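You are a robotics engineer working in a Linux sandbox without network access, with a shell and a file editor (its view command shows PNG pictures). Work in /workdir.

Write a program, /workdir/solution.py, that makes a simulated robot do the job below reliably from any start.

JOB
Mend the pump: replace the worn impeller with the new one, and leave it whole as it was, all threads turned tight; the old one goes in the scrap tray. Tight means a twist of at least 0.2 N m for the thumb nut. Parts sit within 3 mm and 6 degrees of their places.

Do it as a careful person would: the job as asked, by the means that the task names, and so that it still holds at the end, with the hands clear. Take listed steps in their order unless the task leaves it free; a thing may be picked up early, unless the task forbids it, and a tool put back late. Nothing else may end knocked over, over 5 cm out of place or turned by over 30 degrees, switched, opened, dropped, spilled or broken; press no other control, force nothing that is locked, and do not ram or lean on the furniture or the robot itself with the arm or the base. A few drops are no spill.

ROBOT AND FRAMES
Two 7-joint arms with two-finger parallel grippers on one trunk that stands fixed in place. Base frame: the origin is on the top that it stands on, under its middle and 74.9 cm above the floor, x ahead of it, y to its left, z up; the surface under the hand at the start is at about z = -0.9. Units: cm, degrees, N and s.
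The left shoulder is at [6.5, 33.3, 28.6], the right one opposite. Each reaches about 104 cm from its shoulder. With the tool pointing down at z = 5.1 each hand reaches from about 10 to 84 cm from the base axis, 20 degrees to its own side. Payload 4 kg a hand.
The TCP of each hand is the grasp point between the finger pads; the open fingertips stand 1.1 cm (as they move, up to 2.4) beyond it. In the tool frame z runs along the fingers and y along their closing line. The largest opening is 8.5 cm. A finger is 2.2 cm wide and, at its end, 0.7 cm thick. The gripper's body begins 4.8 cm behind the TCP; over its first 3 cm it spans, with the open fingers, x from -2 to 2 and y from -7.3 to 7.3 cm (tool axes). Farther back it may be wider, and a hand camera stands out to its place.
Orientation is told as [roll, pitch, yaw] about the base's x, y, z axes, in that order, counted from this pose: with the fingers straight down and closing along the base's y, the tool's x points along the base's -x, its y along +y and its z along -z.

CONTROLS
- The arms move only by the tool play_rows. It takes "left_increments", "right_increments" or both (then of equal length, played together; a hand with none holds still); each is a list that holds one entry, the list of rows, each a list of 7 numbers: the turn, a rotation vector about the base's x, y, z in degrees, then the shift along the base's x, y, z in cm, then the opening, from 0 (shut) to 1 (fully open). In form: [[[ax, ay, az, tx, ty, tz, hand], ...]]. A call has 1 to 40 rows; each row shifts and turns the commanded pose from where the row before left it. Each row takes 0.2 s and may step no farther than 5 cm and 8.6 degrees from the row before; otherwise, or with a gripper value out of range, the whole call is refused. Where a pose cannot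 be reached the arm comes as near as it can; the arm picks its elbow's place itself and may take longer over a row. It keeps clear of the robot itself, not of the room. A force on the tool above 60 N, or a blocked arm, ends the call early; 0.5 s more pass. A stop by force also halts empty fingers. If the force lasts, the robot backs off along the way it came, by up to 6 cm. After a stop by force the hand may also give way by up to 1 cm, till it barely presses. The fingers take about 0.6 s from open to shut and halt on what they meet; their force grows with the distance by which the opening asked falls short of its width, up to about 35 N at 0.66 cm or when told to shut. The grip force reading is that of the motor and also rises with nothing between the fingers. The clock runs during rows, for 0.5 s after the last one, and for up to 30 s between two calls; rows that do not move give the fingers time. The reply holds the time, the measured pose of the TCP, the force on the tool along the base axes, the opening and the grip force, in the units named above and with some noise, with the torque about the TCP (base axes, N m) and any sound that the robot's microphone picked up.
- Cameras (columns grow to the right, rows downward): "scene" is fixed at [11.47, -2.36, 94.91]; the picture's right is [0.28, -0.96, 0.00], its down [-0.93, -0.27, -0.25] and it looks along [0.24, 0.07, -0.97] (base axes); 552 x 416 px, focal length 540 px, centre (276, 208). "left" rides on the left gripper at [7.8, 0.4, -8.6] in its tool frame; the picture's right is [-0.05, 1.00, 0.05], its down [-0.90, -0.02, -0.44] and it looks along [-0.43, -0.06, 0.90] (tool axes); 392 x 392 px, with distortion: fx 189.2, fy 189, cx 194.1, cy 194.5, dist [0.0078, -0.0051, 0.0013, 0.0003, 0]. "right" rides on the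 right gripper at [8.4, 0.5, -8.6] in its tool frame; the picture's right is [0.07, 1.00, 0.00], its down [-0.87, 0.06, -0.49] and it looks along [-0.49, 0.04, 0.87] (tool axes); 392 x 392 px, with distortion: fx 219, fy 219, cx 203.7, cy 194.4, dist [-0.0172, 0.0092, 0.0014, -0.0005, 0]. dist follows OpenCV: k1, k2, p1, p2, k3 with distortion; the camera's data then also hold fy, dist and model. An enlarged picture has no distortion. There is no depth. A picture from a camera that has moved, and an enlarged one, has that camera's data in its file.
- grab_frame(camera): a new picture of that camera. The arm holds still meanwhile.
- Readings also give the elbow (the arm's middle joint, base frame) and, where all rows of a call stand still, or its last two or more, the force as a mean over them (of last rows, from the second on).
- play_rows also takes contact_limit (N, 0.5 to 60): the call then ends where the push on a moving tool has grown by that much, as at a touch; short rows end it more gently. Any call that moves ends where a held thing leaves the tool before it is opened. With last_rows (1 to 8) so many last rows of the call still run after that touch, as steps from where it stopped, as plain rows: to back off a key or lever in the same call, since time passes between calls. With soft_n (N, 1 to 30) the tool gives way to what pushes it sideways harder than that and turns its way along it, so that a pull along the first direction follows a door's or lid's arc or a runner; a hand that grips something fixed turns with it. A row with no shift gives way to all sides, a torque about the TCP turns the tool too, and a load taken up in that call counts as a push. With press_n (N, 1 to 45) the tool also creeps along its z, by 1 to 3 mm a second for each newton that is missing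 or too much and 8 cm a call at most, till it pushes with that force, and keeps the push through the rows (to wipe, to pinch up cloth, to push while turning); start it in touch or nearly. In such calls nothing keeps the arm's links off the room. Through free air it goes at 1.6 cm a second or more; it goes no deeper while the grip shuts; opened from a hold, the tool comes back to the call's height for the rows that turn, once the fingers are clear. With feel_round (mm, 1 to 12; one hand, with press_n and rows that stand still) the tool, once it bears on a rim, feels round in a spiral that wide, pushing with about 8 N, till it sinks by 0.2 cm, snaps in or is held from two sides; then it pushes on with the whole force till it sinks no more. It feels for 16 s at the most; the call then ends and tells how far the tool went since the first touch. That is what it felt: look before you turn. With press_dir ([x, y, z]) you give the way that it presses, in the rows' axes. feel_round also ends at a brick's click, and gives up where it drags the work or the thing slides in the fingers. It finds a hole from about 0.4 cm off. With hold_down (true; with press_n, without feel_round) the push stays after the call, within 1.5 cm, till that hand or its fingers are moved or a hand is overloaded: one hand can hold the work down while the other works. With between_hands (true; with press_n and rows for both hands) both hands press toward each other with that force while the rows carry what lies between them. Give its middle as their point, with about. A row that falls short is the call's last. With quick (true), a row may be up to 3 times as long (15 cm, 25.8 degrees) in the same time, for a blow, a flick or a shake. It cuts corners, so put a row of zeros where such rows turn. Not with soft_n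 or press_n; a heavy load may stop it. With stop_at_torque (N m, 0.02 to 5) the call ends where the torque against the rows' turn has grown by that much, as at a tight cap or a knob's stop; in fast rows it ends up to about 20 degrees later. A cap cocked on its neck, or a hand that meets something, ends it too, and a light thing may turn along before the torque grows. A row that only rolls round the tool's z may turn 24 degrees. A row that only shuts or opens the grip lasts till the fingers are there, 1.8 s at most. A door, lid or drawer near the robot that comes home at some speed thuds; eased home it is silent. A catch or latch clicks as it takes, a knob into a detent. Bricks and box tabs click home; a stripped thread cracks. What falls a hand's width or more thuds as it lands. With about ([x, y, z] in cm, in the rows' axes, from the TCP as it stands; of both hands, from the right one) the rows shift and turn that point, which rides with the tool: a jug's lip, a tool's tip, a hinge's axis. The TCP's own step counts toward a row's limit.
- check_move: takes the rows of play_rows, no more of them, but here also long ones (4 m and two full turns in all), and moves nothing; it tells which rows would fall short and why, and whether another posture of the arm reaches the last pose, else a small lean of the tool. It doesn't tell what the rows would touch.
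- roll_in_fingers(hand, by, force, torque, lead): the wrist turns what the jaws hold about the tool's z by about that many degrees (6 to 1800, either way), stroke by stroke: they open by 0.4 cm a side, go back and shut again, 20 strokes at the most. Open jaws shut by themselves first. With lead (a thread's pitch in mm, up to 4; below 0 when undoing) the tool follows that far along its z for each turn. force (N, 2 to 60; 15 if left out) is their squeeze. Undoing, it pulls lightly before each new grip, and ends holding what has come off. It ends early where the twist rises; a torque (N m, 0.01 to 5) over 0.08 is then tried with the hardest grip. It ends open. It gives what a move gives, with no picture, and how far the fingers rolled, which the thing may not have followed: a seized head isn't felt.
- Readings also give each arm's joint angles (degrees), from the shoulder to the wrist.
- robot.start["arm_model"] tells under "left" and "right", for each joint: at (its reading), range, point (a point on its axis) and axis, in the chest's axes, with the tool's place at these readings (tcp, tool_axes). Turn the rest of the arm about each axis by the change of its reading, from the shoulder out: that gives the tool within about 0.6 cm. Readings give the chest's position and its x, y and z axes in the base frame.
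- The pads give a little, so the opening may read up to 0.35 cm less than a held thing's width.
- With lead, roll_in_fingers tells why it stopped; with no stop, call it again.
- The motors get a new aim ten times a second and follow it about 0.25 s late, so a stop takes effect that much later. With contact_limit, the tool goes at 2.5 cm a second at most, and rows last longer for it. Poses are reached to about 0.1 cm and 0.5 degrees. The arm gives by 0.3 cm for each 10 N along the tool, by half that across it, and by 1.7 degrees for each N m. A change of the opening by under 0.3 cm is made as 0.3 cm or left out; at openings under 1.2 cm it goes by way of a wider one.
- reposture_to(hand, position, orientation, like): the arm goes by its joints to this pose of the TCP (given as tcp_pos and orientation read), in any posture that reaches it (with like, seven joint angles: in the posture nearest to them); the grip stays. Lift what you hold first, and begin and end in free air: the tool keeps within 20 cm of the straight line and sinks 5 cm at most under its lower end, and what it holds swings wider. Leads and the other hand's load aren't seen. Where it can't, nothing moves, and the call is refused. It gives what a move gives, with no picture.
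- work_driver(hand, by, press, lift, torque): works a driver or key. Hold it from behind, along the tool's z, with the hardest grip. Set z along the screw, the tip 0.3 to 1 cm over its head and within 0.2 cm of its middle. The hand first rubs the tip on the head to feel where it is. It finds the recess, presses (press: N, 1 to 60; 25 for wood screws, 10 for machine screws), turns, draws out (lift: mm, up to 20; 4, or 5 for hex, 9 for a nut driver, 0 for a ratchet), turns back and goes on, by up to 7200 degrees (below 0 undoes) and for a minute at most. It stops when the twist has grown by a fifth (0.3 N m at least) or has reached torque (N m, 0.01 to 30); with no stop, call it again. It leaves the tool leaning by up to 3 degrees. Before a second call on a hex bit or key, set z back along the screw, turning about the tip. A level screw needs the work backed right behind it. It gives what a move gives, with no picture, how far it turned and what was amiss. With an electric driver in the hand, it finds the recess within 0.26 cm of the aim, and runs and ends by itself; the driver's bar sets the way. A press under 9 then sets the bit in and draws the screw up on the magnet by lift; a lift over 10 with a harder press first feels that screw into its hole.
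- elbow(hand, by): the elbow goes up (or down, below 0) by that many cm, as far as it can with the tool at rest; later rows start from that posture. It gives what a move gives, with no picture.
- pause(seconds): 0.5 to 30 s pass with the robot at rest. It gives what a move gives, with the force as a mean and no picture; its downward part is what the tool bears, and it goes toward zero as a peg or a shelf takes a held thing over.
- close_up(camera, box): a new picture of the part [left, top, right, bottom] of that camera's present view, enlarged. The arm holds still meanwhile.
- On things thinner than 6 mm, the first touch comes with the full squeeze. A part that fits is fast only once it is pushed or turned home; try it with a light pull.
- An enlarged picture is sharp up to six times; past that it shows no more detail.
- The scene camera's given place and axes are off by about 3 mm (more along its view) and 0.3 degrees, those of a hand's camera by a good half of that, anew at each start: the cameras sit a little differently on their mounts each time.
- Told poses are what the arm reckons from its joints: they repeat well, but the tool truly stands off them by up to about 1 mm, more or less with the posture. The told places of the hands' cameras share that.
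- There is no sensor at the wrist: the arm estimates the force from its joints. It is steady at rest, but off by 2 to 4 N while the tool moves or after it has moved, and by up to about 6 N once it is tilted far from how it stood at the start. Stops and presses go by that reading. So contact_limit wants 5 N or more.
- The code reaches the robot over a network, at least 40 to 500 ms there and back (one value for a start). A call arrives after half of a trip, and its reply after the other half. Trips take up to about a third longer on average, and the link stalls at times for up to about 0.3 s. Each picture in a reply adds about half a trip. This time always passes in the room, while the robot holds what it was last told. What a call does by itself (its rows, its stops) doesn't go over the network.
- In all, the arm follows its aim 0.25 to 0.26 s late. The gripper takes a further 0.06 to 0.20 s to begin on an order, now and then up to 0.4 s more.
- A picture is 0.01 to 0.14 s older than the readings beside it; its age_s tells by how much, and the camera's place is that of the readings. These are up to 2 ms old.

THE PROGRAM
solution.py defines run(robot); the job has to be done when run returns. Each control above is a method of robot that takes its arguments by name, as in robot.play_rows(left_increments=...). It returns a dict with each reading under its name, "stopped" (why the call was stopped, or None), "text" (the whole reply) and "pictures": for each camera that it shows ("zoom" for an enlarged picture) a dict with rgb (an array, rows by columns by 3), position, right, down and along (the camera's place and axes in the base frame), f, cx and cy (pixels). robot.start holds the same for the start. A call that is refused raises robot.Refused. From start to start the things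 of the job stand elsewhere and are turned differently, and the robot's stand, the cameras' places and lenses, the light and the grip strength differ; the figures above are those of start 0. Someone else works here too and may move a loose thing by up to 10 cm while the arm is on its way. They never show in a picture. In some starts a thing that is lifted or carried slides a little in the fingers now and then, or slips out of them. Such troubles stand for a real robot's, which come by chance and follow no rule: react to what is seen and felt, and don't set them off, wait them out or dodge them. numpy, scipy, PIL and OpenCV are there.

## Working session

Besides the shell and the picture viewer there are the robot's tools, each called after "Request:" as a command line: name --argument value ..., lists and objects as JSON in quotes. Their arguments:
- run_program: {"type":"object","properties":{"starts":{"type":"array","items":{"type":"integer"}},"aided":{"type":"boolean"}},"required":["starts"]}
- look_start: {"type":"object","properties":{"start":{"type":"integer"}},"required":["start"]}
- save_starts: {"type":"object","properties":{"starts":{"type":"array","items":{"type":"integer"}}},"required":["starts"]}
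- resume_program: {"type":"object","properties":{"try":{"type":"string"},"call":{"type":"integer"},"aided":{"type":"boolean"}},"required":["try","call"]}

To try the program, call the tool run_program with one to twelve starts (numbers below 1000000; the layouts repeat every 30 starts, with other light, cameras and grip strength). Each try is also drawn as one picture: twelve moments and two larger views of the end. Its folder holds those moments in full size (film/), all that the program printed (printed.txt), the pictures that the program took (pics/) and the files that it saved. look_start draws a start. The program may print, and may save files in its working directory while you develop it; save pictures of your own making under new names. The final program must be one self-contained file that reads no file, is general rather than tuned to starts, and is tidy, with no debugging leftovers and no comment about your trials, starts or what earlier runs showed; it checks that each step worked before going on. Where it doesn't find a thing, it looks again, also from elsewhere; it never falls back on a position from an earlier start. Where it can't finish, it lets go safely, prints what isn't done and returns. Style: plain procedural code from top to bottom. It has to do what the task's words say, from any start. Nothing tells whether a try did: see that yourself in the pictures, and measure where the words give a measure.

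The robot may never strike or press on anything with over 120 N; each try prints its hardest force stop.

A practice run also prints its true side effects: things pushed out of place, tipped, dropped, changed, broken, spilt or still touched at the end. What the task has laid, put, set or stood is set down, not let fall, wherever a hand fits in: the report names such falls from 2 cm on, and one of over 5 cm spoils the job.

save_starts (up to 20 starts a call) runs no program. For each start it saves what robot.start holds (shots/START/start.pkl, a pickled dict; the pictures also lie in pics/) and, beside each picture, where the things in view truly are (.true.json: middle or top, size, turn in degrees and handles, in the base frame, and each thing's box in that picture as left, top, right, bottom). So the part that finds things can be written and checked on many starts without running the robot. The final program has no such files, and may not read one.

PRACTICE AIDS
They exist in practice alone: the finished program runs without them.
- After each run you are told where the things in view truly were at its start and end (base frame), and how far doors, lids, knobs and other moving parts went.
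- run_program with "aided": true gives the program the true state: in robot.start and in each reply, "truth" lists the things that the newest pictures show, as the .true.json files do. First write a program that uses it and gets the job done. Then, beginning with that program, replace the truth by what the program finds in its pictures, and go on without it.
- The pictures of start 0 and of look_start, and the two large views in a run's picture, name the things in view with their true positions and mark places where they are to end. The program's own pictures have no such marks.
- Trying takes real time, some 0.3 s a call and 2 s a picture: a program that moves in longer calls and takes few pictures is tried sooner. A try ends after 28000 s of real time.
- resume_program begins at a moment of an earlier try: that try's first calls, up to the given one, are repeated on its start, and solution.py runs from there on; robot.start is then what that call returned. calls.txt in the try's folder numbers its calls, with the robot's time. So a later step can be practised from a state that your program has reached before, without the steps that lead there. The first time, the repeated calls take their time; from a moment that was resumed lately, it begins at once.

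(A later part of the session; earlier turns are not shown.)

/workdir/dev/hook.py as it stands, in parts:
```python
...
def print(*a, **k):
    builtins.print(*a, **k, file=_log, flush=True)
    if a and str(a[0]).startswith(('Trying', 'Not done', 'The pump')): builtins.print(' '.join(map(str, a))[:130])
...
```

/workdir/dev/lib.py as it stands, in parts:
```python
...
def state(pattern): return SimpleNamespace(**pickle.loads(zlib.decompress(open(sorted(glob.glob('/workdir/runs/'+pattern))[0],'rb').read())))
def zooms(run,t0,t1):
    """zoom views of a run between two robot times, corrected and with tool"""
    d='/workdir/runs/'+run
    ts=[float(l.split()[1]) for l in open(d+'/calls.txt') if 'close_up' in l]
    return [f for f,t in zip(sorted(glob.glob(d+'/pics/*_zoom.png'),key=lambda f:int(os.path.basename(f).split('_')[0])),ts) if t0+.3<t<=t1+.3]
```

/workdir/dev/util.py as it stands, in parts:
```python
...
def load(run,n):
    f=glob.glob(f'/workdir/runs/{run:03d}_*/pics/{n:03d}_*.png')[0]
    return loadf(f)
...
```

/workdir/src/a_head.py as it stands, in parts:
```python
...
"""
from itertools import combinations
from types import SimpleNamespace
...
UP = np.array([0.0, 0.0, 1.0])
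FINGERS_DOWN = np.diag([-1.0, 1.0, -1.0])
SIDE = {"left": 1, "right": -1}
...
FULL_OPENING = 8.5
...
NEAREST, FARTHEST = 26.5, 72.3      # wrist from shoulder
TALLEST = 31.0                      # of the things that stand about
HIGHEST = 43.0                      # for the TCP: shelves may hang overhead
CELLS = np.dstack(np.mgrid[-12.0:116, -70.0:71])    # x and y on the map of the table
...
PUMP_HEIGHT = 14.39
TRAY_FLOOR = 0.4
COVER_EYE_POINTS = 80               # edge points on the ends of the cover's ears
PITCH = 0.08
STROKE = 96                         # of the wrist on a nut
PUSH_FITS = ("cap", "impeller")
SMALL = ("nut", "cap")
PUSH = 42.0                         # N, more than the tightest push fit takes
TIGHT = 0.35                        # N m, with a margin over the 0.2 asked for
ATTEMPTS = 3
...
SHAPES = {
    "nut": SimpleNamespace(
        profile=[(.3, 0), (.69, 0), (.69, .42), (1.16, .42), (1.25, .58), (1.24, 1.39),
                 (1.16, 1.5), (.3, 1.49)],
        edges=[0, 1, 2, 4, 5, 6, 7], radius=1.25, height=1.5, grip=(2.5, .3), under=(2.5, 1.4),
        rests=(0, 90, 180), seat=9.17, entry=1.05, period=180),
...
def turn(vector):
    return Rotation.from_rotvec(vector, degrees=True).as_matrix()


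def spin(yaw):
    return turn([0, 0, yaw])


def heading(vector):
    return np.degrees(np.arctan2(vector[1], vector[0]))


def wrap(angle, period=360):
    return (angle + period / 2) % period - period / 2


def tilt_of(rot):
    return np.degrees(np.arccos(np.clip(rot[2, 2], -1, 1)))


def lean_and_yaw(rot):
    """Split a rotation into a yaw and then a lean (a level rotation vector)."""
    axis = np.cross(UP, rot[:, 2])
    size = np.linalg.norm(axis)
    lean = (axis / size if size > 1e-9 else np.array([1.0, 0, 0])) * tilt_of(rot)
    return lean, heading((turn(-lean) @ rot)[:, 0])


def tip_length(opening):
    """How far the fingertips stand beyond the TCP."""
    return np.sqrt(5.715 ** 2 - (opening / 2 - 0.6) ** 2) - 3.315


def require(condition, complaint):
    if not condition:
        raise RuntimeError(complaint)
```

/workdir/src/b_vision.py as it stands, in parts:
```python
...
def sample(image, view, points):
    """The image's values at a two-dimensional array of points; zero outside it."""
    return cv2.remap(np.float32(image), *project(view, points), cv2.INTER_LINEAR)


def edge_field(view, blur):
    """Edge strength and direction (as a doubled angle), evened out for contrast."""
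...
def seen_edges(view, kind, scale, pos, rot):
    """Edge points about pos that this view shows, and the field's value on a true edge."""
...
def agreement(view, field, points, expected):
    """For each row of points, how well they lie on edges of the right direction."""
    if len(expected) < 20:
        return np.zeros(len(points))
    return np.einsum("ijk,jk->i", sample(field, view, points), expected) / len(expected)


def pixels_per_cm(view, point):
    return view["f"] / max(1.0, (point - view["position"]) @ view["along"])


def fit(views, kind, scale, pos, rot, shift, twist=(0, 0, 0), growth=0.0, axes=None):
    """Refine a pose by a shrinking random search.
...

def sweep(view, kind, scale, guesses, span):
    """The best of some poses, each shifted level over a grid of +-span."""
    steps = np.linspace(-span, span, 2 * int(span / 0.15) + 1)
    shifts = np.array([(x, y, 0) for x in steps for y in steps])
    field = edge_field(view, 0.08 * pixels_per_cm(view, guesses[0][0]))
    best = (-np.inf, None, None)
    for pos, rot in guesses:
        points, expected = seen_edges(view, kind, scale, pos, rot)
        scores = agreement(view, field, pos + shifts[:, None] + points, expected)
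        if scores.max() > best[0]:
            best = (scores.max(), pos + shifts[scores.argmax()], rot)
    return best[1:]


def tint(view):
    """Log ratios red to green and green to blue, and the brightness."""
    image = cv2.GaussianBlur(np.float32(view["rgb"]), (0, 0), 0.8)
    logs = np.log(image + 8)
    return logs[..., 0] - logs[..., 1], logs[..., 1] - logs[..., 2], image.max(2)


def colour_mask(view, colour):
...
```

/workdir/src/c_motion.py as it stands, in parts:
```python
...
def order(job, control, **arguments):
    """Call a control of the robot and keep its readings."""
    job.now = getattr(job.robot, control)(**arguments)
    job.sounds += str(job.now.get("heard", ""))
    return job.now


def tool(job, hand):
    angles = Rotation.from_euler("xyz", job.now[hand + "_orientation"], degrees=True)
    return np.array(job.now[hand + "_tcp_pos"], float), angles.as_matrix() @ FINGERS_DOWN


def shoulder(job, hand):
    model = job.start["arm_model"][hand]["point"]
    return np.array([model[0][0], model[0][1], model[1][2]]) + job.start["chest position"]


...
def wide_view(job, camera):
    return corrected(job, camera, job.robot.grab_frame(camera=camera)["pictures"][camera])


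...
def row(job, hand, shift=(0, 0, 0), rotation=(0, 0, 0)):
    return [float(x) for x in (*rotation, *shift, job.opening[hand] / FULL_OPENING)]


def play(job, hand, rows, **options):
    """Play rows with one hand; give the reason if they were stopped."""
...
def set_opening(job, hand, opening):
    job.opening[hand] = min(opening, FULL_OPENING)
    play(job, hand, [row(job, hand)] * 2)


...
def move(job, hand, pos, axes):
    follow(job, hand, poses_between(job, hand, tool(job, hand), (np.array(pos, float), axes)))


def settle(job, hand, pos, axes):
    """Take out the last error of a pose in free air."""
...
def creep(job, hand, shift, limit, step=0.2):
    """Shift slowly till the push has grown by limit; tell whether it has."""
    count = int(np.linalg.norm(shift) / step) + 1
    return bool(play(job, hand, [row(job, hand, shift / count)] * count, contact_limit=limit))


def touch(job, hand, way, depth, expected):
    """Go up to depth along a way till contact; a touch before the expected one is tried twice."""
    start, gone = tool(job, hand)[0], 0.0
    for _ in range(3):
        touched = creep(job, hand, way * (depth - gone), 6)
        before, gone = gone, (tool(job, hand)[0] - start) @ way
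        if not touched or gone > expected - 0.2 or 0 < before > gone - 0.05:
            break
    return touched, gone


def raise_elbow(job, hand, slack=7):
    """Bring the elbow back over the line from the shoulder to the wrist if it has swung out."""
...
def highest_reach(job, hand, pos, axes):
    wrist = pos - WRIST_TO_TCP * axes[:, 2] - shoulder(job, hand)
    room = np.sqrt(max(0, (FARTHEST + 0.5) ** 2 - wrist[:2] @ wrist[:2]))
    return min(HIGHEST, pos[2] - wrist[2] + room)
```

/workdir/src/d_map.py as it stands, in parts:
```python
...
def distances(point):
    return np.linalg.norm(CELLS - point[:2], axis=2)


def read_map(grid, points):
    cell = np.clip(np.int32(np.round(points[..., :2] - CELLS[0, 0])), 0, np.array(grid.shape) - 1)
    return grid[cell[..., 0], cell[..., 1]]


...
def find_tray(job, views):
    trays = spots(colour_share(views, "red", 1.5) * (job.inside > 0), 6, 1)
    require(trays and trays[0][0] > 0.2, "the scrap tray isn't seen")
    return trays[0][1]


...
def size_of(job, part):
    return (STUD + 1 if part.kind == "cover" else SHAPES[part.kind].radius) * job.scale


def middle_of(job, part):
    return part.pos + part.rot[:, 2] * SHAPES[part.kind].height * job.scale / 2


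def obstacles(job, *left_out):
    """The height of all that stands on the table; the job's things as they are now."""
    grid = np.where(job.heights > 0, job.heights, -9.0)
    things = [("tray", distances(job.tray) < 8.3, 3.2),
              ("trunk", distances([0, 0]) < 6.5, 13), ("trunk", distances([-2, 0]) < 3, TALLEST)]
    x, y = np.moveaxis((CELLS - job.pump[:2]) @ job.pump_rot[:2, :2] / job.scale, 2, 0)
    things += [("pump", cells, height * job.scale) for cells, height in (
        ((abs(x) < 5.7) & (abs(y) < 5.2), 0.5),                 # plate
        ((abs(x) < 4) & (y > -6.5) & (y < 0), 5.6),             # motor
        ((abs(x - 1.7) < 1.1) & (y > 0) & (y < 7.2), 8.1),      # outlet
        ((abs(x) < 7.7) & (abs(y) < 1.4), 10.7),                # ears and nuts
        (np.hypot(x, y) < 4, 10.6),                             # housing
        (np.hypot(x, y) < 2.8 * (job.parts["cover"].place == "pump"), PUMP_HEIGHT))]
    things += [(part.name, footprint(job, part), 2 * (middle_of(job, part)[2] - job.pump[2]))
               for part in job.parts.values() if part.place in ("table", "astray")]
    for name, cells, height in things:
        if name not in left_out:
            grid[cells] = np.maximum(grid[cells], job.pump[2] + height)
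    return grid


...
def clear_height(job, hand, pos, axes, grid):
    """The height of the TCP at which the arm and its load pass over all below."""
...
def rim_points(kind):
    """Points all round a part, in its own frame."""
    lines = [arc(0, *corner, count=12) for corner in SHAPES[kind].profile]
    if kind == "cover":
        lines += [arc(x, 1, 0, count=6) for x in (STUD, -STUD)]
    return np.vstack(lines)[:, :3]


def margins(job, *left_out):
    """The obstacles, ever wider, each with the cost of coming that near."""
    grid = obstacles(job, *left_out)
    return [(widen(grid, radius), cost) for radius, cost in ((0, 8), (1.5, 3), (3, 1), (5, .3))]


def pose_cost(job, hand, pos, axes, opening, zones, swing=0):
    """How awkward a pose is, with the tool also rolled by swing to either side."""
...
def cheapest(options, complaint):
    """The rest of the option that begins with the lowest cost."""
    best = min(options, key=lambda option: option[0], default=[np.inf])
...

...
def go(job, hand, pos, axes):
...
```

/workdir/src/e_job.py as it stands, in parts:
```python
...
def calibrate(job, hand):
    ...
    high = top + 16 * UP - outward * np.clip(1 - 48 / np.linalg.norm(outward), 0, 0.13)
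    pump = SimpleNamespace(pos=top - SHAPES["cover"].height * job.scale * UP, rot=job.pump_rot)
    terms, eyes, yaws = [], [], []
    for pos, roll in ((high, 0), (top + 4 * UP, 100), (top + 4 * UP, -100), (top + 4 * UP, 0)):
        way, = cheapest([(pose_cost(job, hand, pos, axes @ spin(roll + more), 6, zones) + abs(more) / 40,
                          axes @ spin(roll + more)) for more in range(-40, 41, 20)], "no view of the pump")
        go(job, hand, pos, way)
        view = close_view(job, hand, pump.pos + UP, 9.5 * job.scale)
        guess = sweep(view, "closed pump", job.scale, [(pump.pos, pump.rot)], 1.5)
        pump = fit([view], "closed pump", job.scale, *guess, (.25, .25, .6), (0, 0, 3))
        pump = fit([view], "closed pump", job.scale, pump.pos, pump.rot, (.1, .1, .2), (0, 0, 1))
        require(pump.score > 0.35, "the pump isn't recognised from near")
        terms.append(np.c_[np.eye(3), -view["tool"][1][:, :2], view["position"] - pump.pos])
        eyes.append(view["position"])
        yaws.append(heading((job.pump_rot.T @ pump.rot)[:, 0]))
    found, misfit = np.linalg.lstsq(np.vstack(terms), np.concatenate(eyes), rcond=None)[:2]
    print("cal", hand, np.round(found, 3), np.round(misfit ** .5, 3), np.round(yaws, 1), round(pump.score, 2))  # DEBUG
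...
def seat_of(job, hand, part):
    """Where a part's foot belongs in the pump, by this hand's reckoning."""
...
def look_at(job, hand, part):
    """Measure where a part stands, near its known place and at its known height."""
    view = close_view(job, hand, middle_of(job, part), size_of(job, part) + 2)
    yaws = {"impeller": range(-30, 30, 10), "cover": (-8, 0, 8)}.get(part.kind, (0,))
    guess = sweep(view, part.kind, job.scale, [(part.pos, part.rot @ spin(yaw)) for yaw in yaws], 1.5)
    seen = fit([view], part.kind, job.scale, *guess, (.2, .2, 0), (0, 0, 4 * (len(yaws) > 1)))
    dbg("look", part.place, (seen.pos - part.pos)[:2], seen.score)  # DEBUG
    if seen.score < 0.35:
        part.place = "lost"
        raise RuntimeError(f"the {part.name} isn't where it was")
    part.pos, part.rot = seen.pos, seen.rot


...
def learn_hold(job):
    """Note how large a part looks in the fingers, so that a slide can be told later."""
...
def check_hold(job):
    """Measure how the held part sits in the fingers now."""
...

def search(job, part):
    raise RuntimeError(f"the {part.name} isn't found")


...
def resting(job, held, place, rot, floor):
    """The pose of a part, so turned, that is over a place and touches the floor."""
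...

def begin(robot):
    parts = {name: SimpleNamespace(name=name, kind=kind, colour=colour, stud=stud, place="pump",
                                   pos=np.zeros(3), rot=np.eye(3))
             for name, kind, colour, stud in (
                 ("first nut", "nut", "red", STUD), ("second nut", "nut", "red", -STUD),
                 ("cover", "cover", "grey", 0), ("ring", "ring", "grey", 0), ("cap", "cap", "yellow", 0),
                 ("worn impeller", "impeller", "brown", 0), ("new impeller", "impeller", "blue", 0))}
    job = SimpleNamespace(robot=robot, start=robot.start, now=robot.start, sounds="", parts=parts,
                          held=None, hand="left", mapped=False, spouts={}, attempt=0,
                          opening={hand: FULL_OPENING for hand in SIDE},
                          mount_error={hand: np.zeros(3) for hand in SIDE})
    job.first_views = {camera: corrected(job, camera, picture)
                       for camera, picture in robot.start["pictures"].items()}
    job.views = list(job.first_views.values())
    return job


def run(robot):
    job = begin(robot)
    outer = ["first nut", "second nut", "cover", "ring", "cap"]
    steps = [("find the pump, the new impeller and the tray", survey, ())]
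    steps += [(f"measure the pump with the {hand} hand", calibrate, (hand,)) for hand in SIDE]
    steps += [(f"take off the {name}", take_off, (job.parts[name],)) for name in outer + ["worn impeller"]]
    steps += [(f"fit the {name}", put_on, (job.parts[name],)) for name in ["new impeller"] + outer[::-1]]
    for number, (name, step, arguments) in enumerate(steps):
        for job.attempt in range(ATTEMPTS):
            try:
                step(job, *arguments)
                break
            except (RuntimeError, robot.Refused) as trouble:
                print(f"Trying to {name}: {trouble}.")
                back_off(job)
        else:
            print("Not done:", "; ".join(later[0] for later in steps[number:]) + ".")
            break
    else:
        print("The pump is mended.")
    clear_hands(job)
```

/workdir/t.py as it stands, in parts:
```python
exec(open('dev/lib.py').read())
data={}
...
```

```bash
cd /workdir && python3 - <<'E'
f='src/e_job.py'
s=open(f).read()
i=s.index('def search(job, part):')
j=s.index('def begin(robot):')
open('src/e_look.py','w').write(s[:i]+'''def view_from_above(job, point, roll, radius):
    """A close view of a point from the hand that gets over it best, rolled by about that much."""
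    options, zones = [], margins(job)
    for hand, more, height in product(SIDE, (0, -25, 25), (15, 22, 30)):
        base = shoulder(job, hand)
        outward = spin(heading(point - base))
        pos = base + outward[:, 0] * np.clip(np.linalg.norm((point - base)[:2]), 27, 58)
        pos[2] = min(point[2] + height, HIGHEST)
        axes = spin(180 + roll + more) @ outward @ FINGERS_DOWN
        cost = pose_cost(job, hand, pos, axes, FULL_OPENING, zones) + np.linalg.norm(pos - point) / 8
        cost += abs(more) / 60 + 0.6 * (hand != job.hand) + 5 * (hand not in job.spouts)
        options.append((cost if cost < 12 else np.inf, hand, pos, axes))
    hand, pos, axes = cheapest(options, "no hand gets a view there")
    job.opening[hand] = FULL_OPENING
    go(job, hand, pos, axes)
    return close_view(job, hand, point, radius)


def likely_poses(job, part, point):
    """How a part may have come to lie at a point of the table, or on the pump."""
    shape = SHAPES[part.kind]
    rots = [spin(yaw) @ turn([0, tilt, 0]) for tilt in shape.rests + (18, 38)
            for yaw in range(0, 360, 360 if tilt % 180 == 0 else 45 if tilt < 45 else 20)]
    floors = [0] if point[2] < job.pump[2] + 5 else np.arange(6.7, 11.6, 0.8) * job.scale
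    return [resting(job, part, point, rot, job.pump[2] + floor) for rot in rots for floor in floors]


def best_pose(job, part, views, guesses):
    """The best fit from these guesses that has the part's colour and isn't another part."""
    best = SimpleNamespace(score=0)
    others = [other for other in job.parts.values() if other is not part
              and (other.place == "table" or other.place == "pump" and other.kind == part.kind)]
    for pos, rot in guesses:
        seen = fit(views, part.kind, job.scale, pos, rot, (.3, .3, .4), (8, 8, 0), axes=rot)
        if part.kind in ("cover", "impeller"):
            turns = [(seen.pos, seen.rot @ spin(yaw)) for yaw in range(-90, 90, 4)]
            pos, rot = sweep(views, part.kind, job.scale, turns, 0)[0]
            seen = fit(views, part.kind, job.scale, pos, rot, (.1, .1, .1), (3, 3, 3), axes=rot)
        surface = seen.pos + job.scale * rim_points(part.kind)[None] * (.9, .9, 1) @ seen.rot.T
        share = np.mean([sample(colour_mask(view, part.colour), view, surface) for view in views])
        apart = all(np.linalg.norm(other.pos - seen.pos) > 2 for other in others)
        dbg("cand", seen.pos, tilt_of(seen.rot), seen.score, share)  # DEBUG
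        if seen.score > best.score and share > 0.35 and apart:
            best = seen
    return best


def search(job, part):
    """Look for a lost part, ever farther from where it last was."""
    tiles = [np.r_[part.pos[:2] + 12 * np.array(step), job.pump[2] + 1]
             for step in product(range(-5, 6), repeat=2)]
    tiles = [at for at in tiles if read_map(job.inside, at) > 8 and job.bare[distances(at) < 6].any()
             and min(np.linalg.norm((at - shoulder(job, hand))[:2]) for hand in SIDE) < 82]
    tiles.append(job.pump + 10 * job.scale * UP)
    tiles.sort(key=lambda at: np.linalg.norm((at - part.pos)[:2]) - at[2] / 2)
    best = SimpleNamespace(score=0)
    for count, point in enumerate(tiles):
        if best.score > (0.7 if count < 10 else 0.45):
            break
        rolls = np.array([-50, 50]) * (-1) ** count + (0, 70, -70)[job.attempt % 3]
        try:
            views = [view_from_above(job, point, roll, 9 + size_of(job, part)) for roll in rolls]
        except RuntimeError:
            continue
        guesses = sweep(views, part.kind, job.scale, likely_poses(job, part, point), 7.5, part.colour)
        best = max(best, best_pose(job, part, views, guesses[:6]), key=lambda seen: seen.score)
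        dbg("\\ntile", point, best.score)  # DEBUG
    require(best.score > 0.35, f"the {part.name} isn't found")
    before, part.pos, part.rot = part.rot, best.pos, best.rot
    middle = middle_of(job, part)
    views = [view_from_above(job, middle - 4 * UP * (middle[2] < 4), roll, size_of(job, part) + 3)
             for roll in (-90, 0, 90)]
    flipped = 2 * middle - part.pos, part.rot @ turn([180, 0, 0])
    best = best_pose(job, part, views, [(part.pos, part.rot), flipped])
    require(best.score > 0.35, f"the {part.name} isn't recognised from near")
    period = {"cover": 180, "impeller": 60}.get(part.kind, 5)
    part.pos, part.rot = best.pos, min((best.rot @ spin(yaw) for yaw in range(0, 360, period)),
                                       key=lambda rot: np.linalg.norm(rot - before))
    part.place = place_of(job, part)
    dbg("\\nfound", part.place, part.pos, tilt_of(part.rot), best.score)  # DEBUG
    if part.place != "astray":
        part.rot = job.pump_rot if part.place == "pump" else spin(lean_and_yaw(part.rot)[1])


def place_of(job, part):
    """Whether a part that has been found stands on the table, is in the pump or lies astray."""
    off_seat = (part.pos - seat_of(job, job.hand, part)) / job.scale
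    floor = job.pump[2] + RING_UNDER * job.scale * (job.parts["ring"].place == part.name)
    if tilt_of(part.rot) > 9:
        return "astray"
    if np.hypot(*off_seat[:2]) < 0.35 and -0.5 < off_seat[2] < SHAPES[part.kind].entry:
        return "pump"
    free = np.linalg.norm(part.pos - job.pump) > size_of(job, part) + 9 * job.scale
    free = free and np.linalg.norm(part.pos[:2] - job.tray) > 7
    return "table" if free and abs(part.pos[2] - floor) < 0.3 else "astray"


''')
open('src/f_job.py','w').write('''# ---------------------------------------------------------- grips and places

def grip_on(job, hand, part, yaw, pitch):
    """A hold across a part's axis, with the fingers pitched against that axis.

    It gives the part's pose in the tool's frame and its width between the fingers.
    """
    shape = SHAPES[part.kind]
    width, tips = np.multiply(shape.grip if abs(pitch) < 90 else shape.under, job.scale)
    sin, cos = np.sin(np.radians(pitch)), np.cos(np.radians(pitch))
    past_axis = 0 if part.kind in SMALL else 1.6 * abs(sin) + 1.1 * (abs(cos) - 1)
    tip = np.array([-np.sign(sin) * past_axis, 0, tips + np.copysign(1.1 * sin, cos)])
    axes = turn([0, pitch, 0]) @ FINGERS_DOWN
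    return SimpleNamespace(hand=hand, part=part, width=width, gap=min(width + 1.1, FULL_OPENING),
                           pos=tip_length(width) * UP - axes.T @ tip, rot=axes.T @ spin(-yaw))


def tool_for(grip, pos, rot):
    """The tool's pose that gives the part in its grip this pose."""
    axes = rot @ grip.rot.T
    return pos - axes @ grip.pos, axes


def grip_cost(job, grip, pose, zones, swing=0):
    return pose_cost(job, grip.hand, *tool_for(grip, *pose), grip.gap, zones, swing)


def seat_options(job, grip, zones):
    """Costs and poses of a held part in its seat; on a nut the fingers close across the ear."""
    part, options = grip.part, []
    nut = part.kind == "nut"
    for yaw in range(0, 360, SHAPES[part.kind].period):
        pose = seat_of(job, grip.hand, part), job.pump_rot @ spin(yaw + nut * (90 - heading(grip.rot[1])))
        options.append((grip_cost(job, grip, pose, zones, nut * STROKE / 2), *pose))
    return options


def tray_options(job, grip, zones):
    """Costs and poses of a held part in the tray; the hand leans if the tray is far or near."""
    options = []
    across = spin(heading(job.tray - shoulder(job, grip.hand)[:2]))[:, 1]
    for lean in (0, 15, -15, 30, -25, -35, -45, -52):
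        for yaw in range(0, 360, 30):
            rot = turn(lean * across) @ spin(yaw)
            pose = resting(job, grip.part, job.tray, rot, job.pump[2] + TRAY_FLOOR)
            options.append((grip_cost(job, grip, pose, zones) + abs(lean) / 10, *pose))
        if min(option[0] for option in options) < 1.5 + abs(lean) / 10:
            break
    return options


def table_options(job, grip, zones):
    """Costs and poses of a held part on bare places near the pump, as upright as the grip allows."""
    part, options = grip.part, []
    room = ndimage.distance_transform_edt(job.bare & (zones[0][0] < -1))
    size = size_of(job, part)
    reach = distances(shoulder(job, grip.hand))
    costs = 0.06 * distances(job.pump) + 0.2 * np.maximum(0, size + 5.5 - room) - 1
    costs += 0.1 * np.maximum(0, -SIDE[grip.hand] * CELLS[..., 1] - 3)
    costs[(room < size + 2.5) | (reach < 29) | (reach > 68) | (job.inside < size + 6)] = np.inf
    places = []
    while len(places) < 16 and np.isfinite(costs.min()):
        places.append((costs.min(), CELLS[np.unravel_index(costs.argmin(), costs.shape)]))
        costs[distances(places[-1][1]) < 3] = np.inf
    for tilt in (0, 15, 90) if part.kind in SMALL else (0, 20, 40, 60, 80):
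        for sign, yaw in product({tilt, -tilt}, range(0, 360, 30)):
            rot = spin(yaw) @ turn(sign * grip.rot[1])
            axes = rot @ grip.rot.T
            if tilt_of(axes @ FINGERS_DOWN) > STEEPEST:
                continue
            pos = resting(job, part, np.zeros(2), rot, job.pump[2])[0]
            effort = tilt / 15 + 0.15 * np.linalg.norm(axes - tool(job, grip.hand)[1])
            for cost, place in places:
                pose = pos + np.r_[place, 0], rot
                options.append((cost + effort + grip_cost(job, grip, pose, zones), *pose))
        if any(option[0] < 8 for option in options):
            break
    return options


def choose_grip(job, part, goal):
    """The grip that suits how a part lies and where it is to go; None if there is none."""
    fast = part.place == "pump"
    pitches = [0]
    if goal == "table" and (not fast or part.kind == "cap"):
        pitches += [20, 38, 52]
    if goal == "table" and tilt_of(part.rot) > 45:
        pitches += [65, 80] + [95, 110, 128, 142] * (SHAPES[part.kind].under is not None)
    square = part.kind == "cover" and part.place != "astray" or part.kind == "nut" and fast
    here, there, starts = margins(job, part.name, part.place), margins(job, part.name, goal), []
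    for hand, yaw, pitch in product(SIDE, range(0, 360, 180 if square else 15),
                                    np.unique(np.outer((1, -1), pitches))):
        if tilt_of(part.rot) % 171 > 9:
            yaw += heading(part.rot[2])
        grip = grip_on(job, hand, part, yaw, pitch)
        tcp, axes = tool_for(grip, part.pos, part.rot)
        if tilt_of(axes @ FINGERS_DOWN) > STEEPEST:
            continue
        cost = grip_cost(job, grip, (part.pos, part.rot), here, STROKE / 2 * (square and part.kind == "nut"))
        cost += abs(pitch) / 30 + 6 * abs(axes[2, 1]) + 0.03 * np.linalg.norm(axes - tool(job, hand)[1])
        cost += 0.3 * (hand != job.hand) + 5 * (hand not in job.spouts)
        cost += sum(15 for at, way in job.blocked if np.linalg.norm(np.c_[at - tcp, 2 * (way - axes)]) < 2)
        if fast and part.kind in PUSH_FITS:
            lever = np.linalg.norm((tcp - 15 * axes[:, 2] - shoulder(job, hand))[:2])
            cost += (0.1 + 0.2 * job.attempt) * max(0, lever - STRONG_WITHIN)
        starts.append((cost, pitch, grip))
    least, best = np.inf, None
    ends = {"pump": seat_options, "tray": tray_options, "table": table_options}[goal]
    for cost, pitch, grip in sorted(starts, key=lambda start: start[0]):
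        if cost < least and (pitch or goal != "table"):
            cost += min((end[0] for end in ends(job, grip, there)), default=np.inf)
        if cost < least:
            least, best, grip.goal = cost, grip, goal
    dbg("\\n" + part.name, ">", goal, best and best.hand, least, best and tilt_of(best.rot @ FINGERS_DOWN), "t", int(job.now["t"]))  # DEBUG
    return best


# ---------------------------------------------------------------- handling

def reach_for(job, grip):
    """Put the open fingers round a part, after a last look at it; give the length of the way in."""
    hand, part = grip.hand, grip.part
    tcp, axes = tool_for(grip, part.pos, part.rot)
    way = 6
    while way < 20 and (clear_height(job, hand, tcp - way * axes[:, 2], axes, obstacles(job))
                        > tcp[2] - way * axes[2, 2] + 1.5):
        way += 3
    job.opening[hand] = grip.gap
    go(job, hand, tcp - way * axes[:, 2], axes)
    look_at(job, hand, part)
    tcp, axes = tool_for(grip, part.pos, part.rot)
    settle(job, hand, tcp - way * axes[:, 2], axes)
    if touch(job, hand, axes[:, 2], way, way, 0.35)[1] < way - 0.3:
        job.blocked.append((tcp, axes))
        part.place = "lost"
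        raise RuntimeError(f"the fingers met something on their way to the {part.name}")
    settle(job, hand, tcp, axes)
    return way


def check_width(job, grip):
    if abs(job.now[grip.hand + "_width"] + 0.1 - grip.width) > 0.45:
        grip.part.place = "lost"
        raise RuntimeError(f"the fingers didn't get the {grip.part.name}")


def pick_up(job, part, goal):
    """Take a part in a grip that brings it to its goal, or else to a better place on the table."""
    grip = choose_grip(job, part, "table" if part.place == "astray" else goal)
    grip = grip or choose_grip(job, part, "table")
    require(grip, f"the {part.name} is out of reach")
    way, place = reach_for(job, grip), part.place
    if place == "pump" and part.kind == "nut":
        unscrew(job, grip)
    else:
        set_opening(job, grip.hand, 0)
        check_width(job, grip)
    job.held, part.place = grip, "hand"
    learn_hold(job)
    if place == "astray":
        creep(job, grip.hand, 0.4 * UP, 12)
        creep(job, grip.hand, -way * tool(job, grip.hand)[1][:, 2], 15, 0.4)
    elif place == "pump" and part.kind != "nut":
        pull_off(job)


def pull_off(job):
    """Draw the held part straight up out of the pump; the impeller is twisted to and fro."""
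    hand, part = job.held.hand, job.held.part
    top = tool(job, hand)[0][2] + SHAPES[part.kind].entry * job.scale + 2
    rise, twist = (0.08, 8) if part.kind == "impeller" else (0.16, 0)
    rows = [row(job, hand, rise * UP, sign * twist * UP) for sign in (1, 1, -1, -1, -1, -1, 1, 1)]
    for _ in range(3):
        count = int(np.ceil((top - tool(job, hand)[0][2]) / (rise * len(rows))))
        stopped = play(job, hand, rows * count, contact_limit=50 if part.kind in PUSH_FITS else 40)
        if tool(job, hand)[0][2] > top - 0.5:
            return
        if stopped and tool(job, hand)[0][2] < top - 2:
            break
    release(job, "pump")
    raise RuntimeError(f"the {part.name} doesn't come off")


def release(job, place):
    """Open the fingers and draw them back."""
    grip, job.held = job.held, None
    tcp, axes = tool(job, grip.hand)
    grip.part.pos, grip.part.rot, grip.part.place = tcp + axes @ grip.pos, axes @ grip.rot, place
    set_opening(job, grip.hand, grip.gap)
    draw_back(job, grip.hand)


def draw_back(job, hand):
    back = -tool(job, hand)[1][:, 2]
    play(job, hand, [row(job, hand, step * back) for step in (.5, 1, 1.5, 1.5, 1.5, 0)])


def feel_top(job, hand, part, press=False):
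    """Touch a part's top with the fingertips; give how much higher than reckoned it is."""
    shape = SHAPES[part.kind]
    job.opening[hand] = 0.2 if part.kind == "cap" else max(1.05, shape.grip[0] - 1.2) * job.scale
    top = part.pos + (shape.height * job.scale + tip_length(job.opening[hand])) * UP
    axes = spin(lean_and_yaw(tool(job, hand)[1] @ FINGERS_DOWN)[1]) @ FINGERS_DOWN
    move(job, hand, top + 3 * UP, axes)
    set_opening(job, hand, job.opening[hand])
    settle(job, hand, top + 1.6 * UP, axes)
    if press:
        creep(job, hand, -4 * UP, PUSH, 0.16)
        draw_back(job, hand)
        settle(job, hand, top + 1.6 * UP, axes)
    touch(job, hand, -UP, 2.6, 1.6)
    felt = tool(job, hand)[0][2] - top[2]
    dbg("top", felt)  # DEBUG
    draw_back(job, hand)
    set_opening(job, hand, shape.grip[0] * job.scale + 1.1)
    return felt


def lower(job, pos, rot):
    """Bring the held part down to a pose till it bears; give how far above the pose that is."""
    hand = job.held.hand
    go(job, hand, *tool_for(job.held, pos + 4 * UP, rot))
    check_hold(job)
    settle(job, hand, *tool_for(job.held, pos + 4 * UP, rot))
    creep(job, hand, -2.8 * UP, 8, 0.4)
    left = tool(job, hand)[0][2] - tool_for(job.held, pos, rot)[0][2]
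    left -= touch(job, hand, -UP, left + 1.4, left)[1]
    dbg("rests", left)  # DEBUG
    return left


def park(job):
    """Set the held part down on a free place; the cover's height tells if the ring sticks in it."""
    hand, part, ring = job.held.hand, job.held.part, job.parts["ring"]
    pos, rot = cheapest(table_options(job, job.held, margins(job)), f"there is no room for the {part.name}")
    if not -0.9 < lower(job, pos, rot) < 0.9 + RING_UNDER * (part.kind == "cover"):
        job.bare[distances(pos) < 4] = False
        raise RuntimeError(f"the {part.name} didn't come to rest on the table")
    release(job, "lost" if tilt_of(rot) > 1 else "table")
    if part.place == "lost":
        return
    part.pos[2], part.rot = job.pump[2], spin(lean_and_yaw(part.rot)[1])
    if part.kind == "cover" and feel_top(job, hand, part) > RING_UNDER / 2:
        ring.place, ring.pos, ring.rot = "cover", part.pos, part.rot
        part.pos = part.pos + RING_UNDER * job.scale * UP
    elif ring.place == part.name:
        ring.place = "lost"
    look_at(job, hand, part)


def scrap(job):
    """Lay the held part in the tray, which is looked for again on the way."""
    hand, part = job.held.hand, job.held.part
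    for _ in range(3):
        options = tray_options(job, job.held, margins(job, "tray"))
        if not any(np.isfinite(option[0]) for option in options):
            return park(job)
        pos, rot = cheapest(options, "the tray is out of reach")
        go(job, hand, *tool_for(job.held, pos + 10 * UP, rot))
        before, job.tray = job.tray, find_tray(job, [wide_view(job, hand), wide_view(job, "scene")])
        dbg("tray", np.round(before, 1), np.round(job.tray, 1))  # DEBUG
        if np.linalg.norm(job.tray - before) < 2:
            break
    require(abs(lower(job, pos, rot)) < 0.9, "the worn impeller didn't come to rest on the tray's floor")
    release(job, "lost")
    part.pos[2], part.rot = job.pump[2] + TRAY_FLOOR, spin(lean_and_yaw(part.rot)[1])
    look_at(job, hand, part)
    draw_back(job, hand)
    job.tray = find_tray(job, [wide_view(job, hand), wide_view(job, "scene")])
    require(np.linalg.norm(job.tray - part.pos[:2]) < 4.5, "the worn impeller isn't in the tray")
    part.place = "tray"


def insert(job):
    """Put the held part in its seat, or a nut on its stud."""
    hand, part = job.held.hand, job.held.part
    require(part.kind != "cover" or job.parts["ring"].place in ("pump", "cover"), "the ring is missing")
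    seat, rot = cheapest(seat_options(job, job.held, margins(job, "pump")), "the pump is out of reach")
    entry = SHAPES[part.kind].entry * job.scale
    go(job, hand, *tool_for(job.held, seat + (entry + 2) * UP, rot))
    check_hold(job)
    tcp, axes = tool_for(job.held, seat, rot)
    settle(job, hand, tcp + (entry + 0.6) * UP, axes)
    touch(job, hand, -UP, entry + 1.2, 0.6)
    left = tool(job, hand)[0][2] - tcp[2]
    dbg("enter", round(left, 2), "of", round(entry, 2))  # DEBUG
    if left > (entry - 0.25 if part.kind in ("nut", *PUSH_FITS) else 0.3):
        play(job, hand, [row(job, hand)] * 10, press_n=10, press_dir=[0, 0, -1], feel_round=4)
        left = tool(job, hand)[0][2] - tcp[2]
        dbg("feel", left)  # DEBUG
    if part.kind in PUSH_FITS:
        job.sounds = ""
        creep(job, hand, -(left + 2.2) * UP, PUSH - max(0, job.now[hand + "_force"][2]), 0.16)
        left = tool(job, hand)[0][2] - tcp[2]
    dbg("seated", round(left, 2), job.sounds, job.now[hand + "_force"][2])  # DEBUG
    if left > (entry - 0.25 if part.kind == "nut" else 0.45):
        job.held.goal = "table"
        raise RuntimeError(f"the {part.name} doesn't go in")
    play(job, hand, [row(job, hand, max(0, job.now[hand + "_force"][2] - 4) / STIFFNESS * UP)])
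    release(job, "pump")
    part.pos, part.rot = seat + left * UP * (part.kind == "nut"), job.pump_rot


# -------------------------------------------------------------------- nuts

def roll(job, hand, angle):
    """Rows that turn the tool about its own axis, anticlockwise as seen from above."""
    count = int(np.ceil(abs(angle) / 24))
    return [row(job, hand, rotation=(0, 0, angle / max(count, 1)))] * count


def regrip(job, grip, tcp, axes):
    """Open and turn back to a pose; the next rows shut the fingers again."""
    hand = grip.hand
    job.opening[hand] = grip.gap
    back = wrap(heading(axes[:, 0]) - heading(tool(job, hand)[1][:, 0]))
    play(job, hand, [row(job, hand)] + roll(job, hand, back) + [row(job, hand)])
    raise_elbow(job, hand, 13)
    settle(job, hand, tcp, axes)
    job.opening[hand] = 0


def unscrew(job, grip):
    """Turn a nut stroke by stroke till it follows a light pull."""
    hand = grip.hand
    tcp, axes = tool_for(grip, grip.part.pos, spin(-STROKE / 2) @ grip.part.rot)
    highest = tcp[2] + THREAD
    order(job, "roll_in_fingers", hand=hand, by=-45, force=60, torque=1.0, lead=-10 * PITCH)
    for _ in range(40):
        tcp[2] = min(highest, tcp[2] + PITCH * STROKE / 360)
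        regrip(job, grip, tcp, axes)
        start, rest = tool(job, hand)[0][2], [row(job, hand)]
        play(job, hand, rest + roll(job, hand, STROKE) + [row(job, hand, 0.3 * UP)] + rest)
        print(f"{tool(job, hand)[0][2] - start:.2f}"[1:], end=" ")  # DEBUG
        check_width(job, grip)
        if tool(job, hand)[0][2] - start < 0.15:
            play(job, hand, [row(job, hand, -0.27 * UP)])
        elif not creep(job, hand, 1.2 * UP, 10):
            return
    raise RuntimeError(f"the {grip.part.name} doesn't come off")


def screw_down(job, nut):
    """Turn a nut that is on its stud down till it has twice stood the full twist."""
    grip = choose_grip(job, nut, "table")
    require(grip, f"the {nut.name} is out of reach")
    reach_for(job, grip)
    hand = grip.hand
    home, axes = tool_for(grip, seat_of(job, hand, nut), spin(STROKE / 2) @ nut.rot)
    above, stiff, firm = tool(job, hand)[0][2] - home[2], False, 0
    for _ in range(45):
        regrip(job, grip, home + max(0, above) * UP, axes)
        above -= PITCH * STROKE / 360
        if stiff:
            stiff = order(job, "roll_in_fingers", hand=hand, by=STROKE, force=30, torque=TIGHT,
                          lead=10 * PITCH)["stopped"]
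            firm = firm + 1 if stiff else 0
            dbg("tighten", str(stiff)[:12], job.now.get("fingers rolled"))  # DEBUG
        else:
            rows = [row(job, hand), row(job, hand, -0.15 * UP), *roll(job, hand, -STROKE)]
            stiff = play(job, hand, rows + [row(job, hand, 0.12 * UP)], stop_at_torque=0.25)
            print("!" if stiff else ".", end="")  # DEBUG
            check_width(job, grip)
        if firm == 2:
            break
    set_opening(job, hand, grip.gap)
    draw_back(job, hand)
    return firm == 2


# ------------------------------------------------------------------- steps

def bring(job, part, goal):
    """Bring a part from wherever it is to the table, the tray or the pump."""
    for _ in range(14):
        if part.place in (goal, "cover"):
            return
        if part.place == "lost":
            search(job, part)
        elif part.place == "hand":
            {"table": park, "tray": scrap, "pump": insert}[job.held.goal](job)
        else:
            pick_up(job, part, goal)
    raise RuntimeError(f"the {part.name} can't be set upright")


def take_off(job, part):
    bring(job, part, "tray" if part.name == "worn impeller" else "table")


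def sits_home(job, part):
    """Feel and see whether a part is in its seat; a cap that hasn't snapped gets another push."""
    hand = job.hand
    seat = seat_of(job, hand, part)
    if part.pos[2] > seat[2] + 1:
        return False
    part.pos = seat.copy()
    felt = feel_top(job, hand, part, part.kind == "cap" and "snap" not in job.sounds)
    part.pos[2] += felt
    look_at(job, hand, part)
    return -0.2 < felt < 0.2 and np.linalg.norm((part.pos - seat)[:2]) < 0.22


def put_on(job, part):
    """Put a part in its seat and make it fast; take it off again if it doesn't sit right."""
    if part.kind == "cover" and job.parts["ring"].place not in ("pump", "cover"):
        bring(job, part, "table")
        put_on(job, job.parts["ring"])
    bring(job, part, "pump")
    if not ((part.kind != "nut" or screw_down(job, part)) and sits_home(job, part)):
        bring(job, part, "table")
        raise RuntimeError(f"the {part.name} didn't sit fast in its place")


def back_off(job):
    """Get the working hand into free air."""
    if not job.held:
        set_opening(job, job.hand, job.now[job.hand + "_width"] + 1)
    creep(job, job.hand, -6 * tool(job, job.hand)[1][:, 2], 45, 0.4)


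def let_go(job):
    """Set down what is still held, if need be right where the hand is."""
    if job.held and not succeeds(job, "set the part down", park) and job.held:
        touch(job, job.hand, -UP, tool(job, job.hand)[0][2] - job.pump[2], 0, 0.35)
        release(job, "lost")


def clear_hands(job):
    for hand in SIDE:
        tcp, axes = tool(job, hand)
        move(job, hand, np.r_[tcp[:2], max(tcp[2], min(34, highest_reach(job, hand, tcp, axes)))], axes)


def succeeds(job, name, step, *arguments):
    try:
        step(job, *arguments)
        return True
    except (RuntimeError, job.robot.Refused) as trouble:
        print(f"Trying to {name}: {trouble}.")
        return False


'''+s[j:s.index('    for number, (name, step')].replace('attempt=0,','attempt=0, blocked=[],')+'''    for number, (name, step, arguments) in enumerate(steps):
        for job.attempt in range(ATTEMPTS):
            if succeeds(job, name, step, *arguments):
                break
            succeeds(job, "back off", back_off)
        else:
            print("Not done:", "; ".join(later[0] for later in steps[number:]) + ".")
            succeeds(job, "let go", let_go)
            break
    else:
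        print("The pump is mended.")
    succeeds(job, "get the hands clear", clear_hands)
''')
import os; os.remove(f)
def sub(f,a,b,n=1):
    s=open(f).read(); assert s.count(a)>=1,(f,a); open(f,'w').write(s.replace(a,b,n))
f='src/a_head.py'
sub(f,'import combinations','import combinations, product')
sub(f,'TRAY_FLOOR = 0.4\n','TRAY_FLOOR = 0.4\nRING_UNDER = 0.87                   # how far the ring reaches below the cover\n')
sub(f,'PITCH = 0.08\n','PITCH, THREAD = 0.08, 0.48\n')
sub(f,'TALLEST =','''STRONG_WITHIN = 44.0                # farther from the shoulder the arm lifts less
STIFFNESS = 22.0                    # of the arm, N per cm
STEEPEST = 58                       # lean of the tool over the table
TALLEST =''')
f='src/b_vision.py'
s=open(f).read()
i,j=s.index('def sweep('),s.index('def tint(')
s=s[:i]+'''def sweep(views, kind, scale, guesses, span, colour=None):
    """Poses, each shifted level to its best place within +-span; the best comes first.

    With a colour, which then counts too, the sweep is a coarse one.
    """
    step, count = (0.3, 70) if colour else (0.15, 1000)
    steps = np.linspace(-span, span, 2 * int(span / step) + 1)
    shifts = np.array([(x, y, 0) for x in steps for y in steps], np.float32)
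    fields = [np.dstack([edge_field(view, step / 2 * pixels_per_cm(view, guesses[0][0])),
                         cv2.blur(np.float32(colour_mask(view, colour)), (7, 7))]) for view in views]
    found = []
    for pos, rot in guesses:
        scores = 0
        for view, field in zip(views, fields):
            points, expected = seen_edges(view, kind, scale, pos, rot)
            some = slice(None, None, max(1, len(points) // count))
            expected = np.c_[expected, np.full(len(points), 0.5 * bool(colour))]
            scores += agreement(view, field, pos + shifts[:, None] + points[some], expected[some])
        found.append((scores.max(), pos + shifts[scores.argmax()], rot))
    return [each[1:] for each in sorted(found, key=lambda each: -each[0])]


'''+s[j:]
open(f,'w').write(s)
f='src/e_look.py'
sub(f,'sweep(view, "closed pump", job.scale, [(pump.pos, pump.rot)], 1.5)','sweep([view], "closed pump", job.scale, [(pump.pos, pump.rot)], 1.5)[0]')
sub(f,'''    guess = sweep(view, part.kind, job.scale, [(part.pos, part.rot @ spin(yaw)) for yaw in yaws], 1.5)
''','''    turns = [(part.pos, part.rot @ spin(yaw)) for yaw in yaws]
    guess = sweep([view], part.kind, job.scale, turns, 1.5)[0]
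''')
f='src/c_motion.py'
sub(f,'def touch(job, hand, way, depth, expected):','def touch(job, hand, way, depth, expected, step=0.2):')
sub(f,'way * (depth - gone), 6)','way * (depth - gone), 6, step)')
f='src/d_map.py'
sub(f,'def obstacles(job','''def resting(job, part, place, rot, floor):
    """The pose of a part, so turned, that is over a place and touches the floor."""
    height = SHAPES[part.kind].height * job.scale
    lowest = job.scale * (rim_points(part.kind) @ rot[2]).min()
    return np.r_[place[:2] - rot[:2, 2] * height / 2, floor - lowest], rot


def obstacles(job''')
sub('src/e_look.py','spin(yaw) @ turn([0, tilt, 0])','spin(yaw) @ turn([tilt, 0, 0])')
sub('dev/build.sh','[a-e]','[a-f]'); sub('dev/lib.py','[a-e]','[a-f]')
E
cat >> dev/hook.py <<'E'
_close_view = close_view
_meta = open('zooms.bin', 'wb')
def close_view(job, camera, point, radius):
    import sys
    v = _close_view(job, camera, point, radius)
    fr = sys._getframe(1); who = fr.f_code.co_name + '/' + fr.f_back.f_code.co_name
    part = job.held.part if job.held else fr.f_locals.get('part')
    pickle.dump(dict(view={k: x for k, x in v.items() if k != 'rgb'}, who=who, part=part, held=job.held, scale=job.scale, t=job.now['t'], point=point), _meta); _meta.flush()
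    return v
E
cat >> dev/lib.py <<'E'
def dbg(*a): pass
def zoom_meta(run):
    d='/workdir/runs/'+run; out=[]; f=open(d+'/zooms.bin','rb')
    for p in sorted(glob.glob(d+'/pics/*_zoom.png'),key=lambda f:int(os.path.basename(f).split('_')[0])):
        try: m=SimpleNamespace(**pickle.load(f))
        except EOFError: break
        m.file=p; m.view['rgb']=cv2.imread(p)[:,:,::-1].copy(); out.append(m)
    return out
E
sh dev/build.sh; python3 -m pyflakes solution.py 2>/dev/null | head
python3 - <<'E'
exec(open('/workdir/dev/lib.py').read())
def dbg(*a): print(*[round(x,2) if isinstance(x,float) else x for x in a],end='')
for k in (58,36):
    j=state(f'020_start{k}/state_*take_off_cover.bin'); j.now=j.start; j.blocked=[]
    for n,g in (('cover','table'),('cap','table'),('worn impeller','tray'),('new impeller','pump'),('first nut','pump')):
        t=time.time(); gr=choose_grip(j,j.parts[n],g); print(' %.1fs'%(time.time()-t),end='')
        if g=='table': print(min(table_options(j,gr,margins(j)),key=lambda o:o[0])[:2],end='')
    if k==58: continue
    for n,tilts in (('cap',(90,180)),('ring',(180,)),('cover',(115,)),('new impeller',(145,180))):
        for tilt in tilts:
            p=j.parts[n]; p.place='astray'; p.pos,p.rot=resting(j,p,np.array([30,-18.]),spin(40)@turn([tilt,0,0]),j.pump[2])
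            t=time.time(); gr=choose_grip(j,p,'table'); print(' tilt',tilt,'%.1fs'%(time.time()-t),gr and tilt_of(min(table_options(j,gr,margins(j)),key=lambda o:o[0])[2]),end='')
            p.place='pump'
E
```

```text
cover > table right 0.09 0.0 t 0 0.0s(np.float64(0.5951311405865406), array([ 29.  , -10.  ,  -0.83]))
cap > table right 0.64 0.0 t 0 0.1s(np.float64(0.4868722912223554), array([30.  , -5.  , -0.83]))
worn impeller > tray right 0.64 0.0 t 0 0.0s
new impeller > pump right 0.08 0.0 t 0 0.0s
first nut > pump right 0.24 0.0 t 0 0.0s
cover > table right 0.07 0.0 t 0 0.0s(np.float64(1.8084146346302654), array([ 39.  , -36.  ,  -0.78]))
cap > table right 0.06 0.0 t 0 0.1s(np.float64(1.028353090576355), array([37.  , -7.  , -0.78]))
worn impeller > tray left 4.27 0.0 t 0 1.0s
new impeller > pump right 1.02 0.0 t 0 0.0s
first nut > pump right 0.25 0.0 t 0 0.0s
cap > table right 46.09 128.0 t 0 tilt 90 0.3s 89.99999999999999
cap > table left 42.21 128.0 t 0 tilt 180 1.2s 90.0
ring > table left 23.7 128.0 t 0 tilt 180 0.1s 80.0
cover > table right 46.2 65.0 t 0 tilt 115 0.1s 20.00000000000001
new impeller > table right 44.85 95.0 t 0 tilt 145 1.4s 39.99999999999999
new impeller > table left 33.8 128.0 t 0 tilt 180 0.6s 80.0
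```

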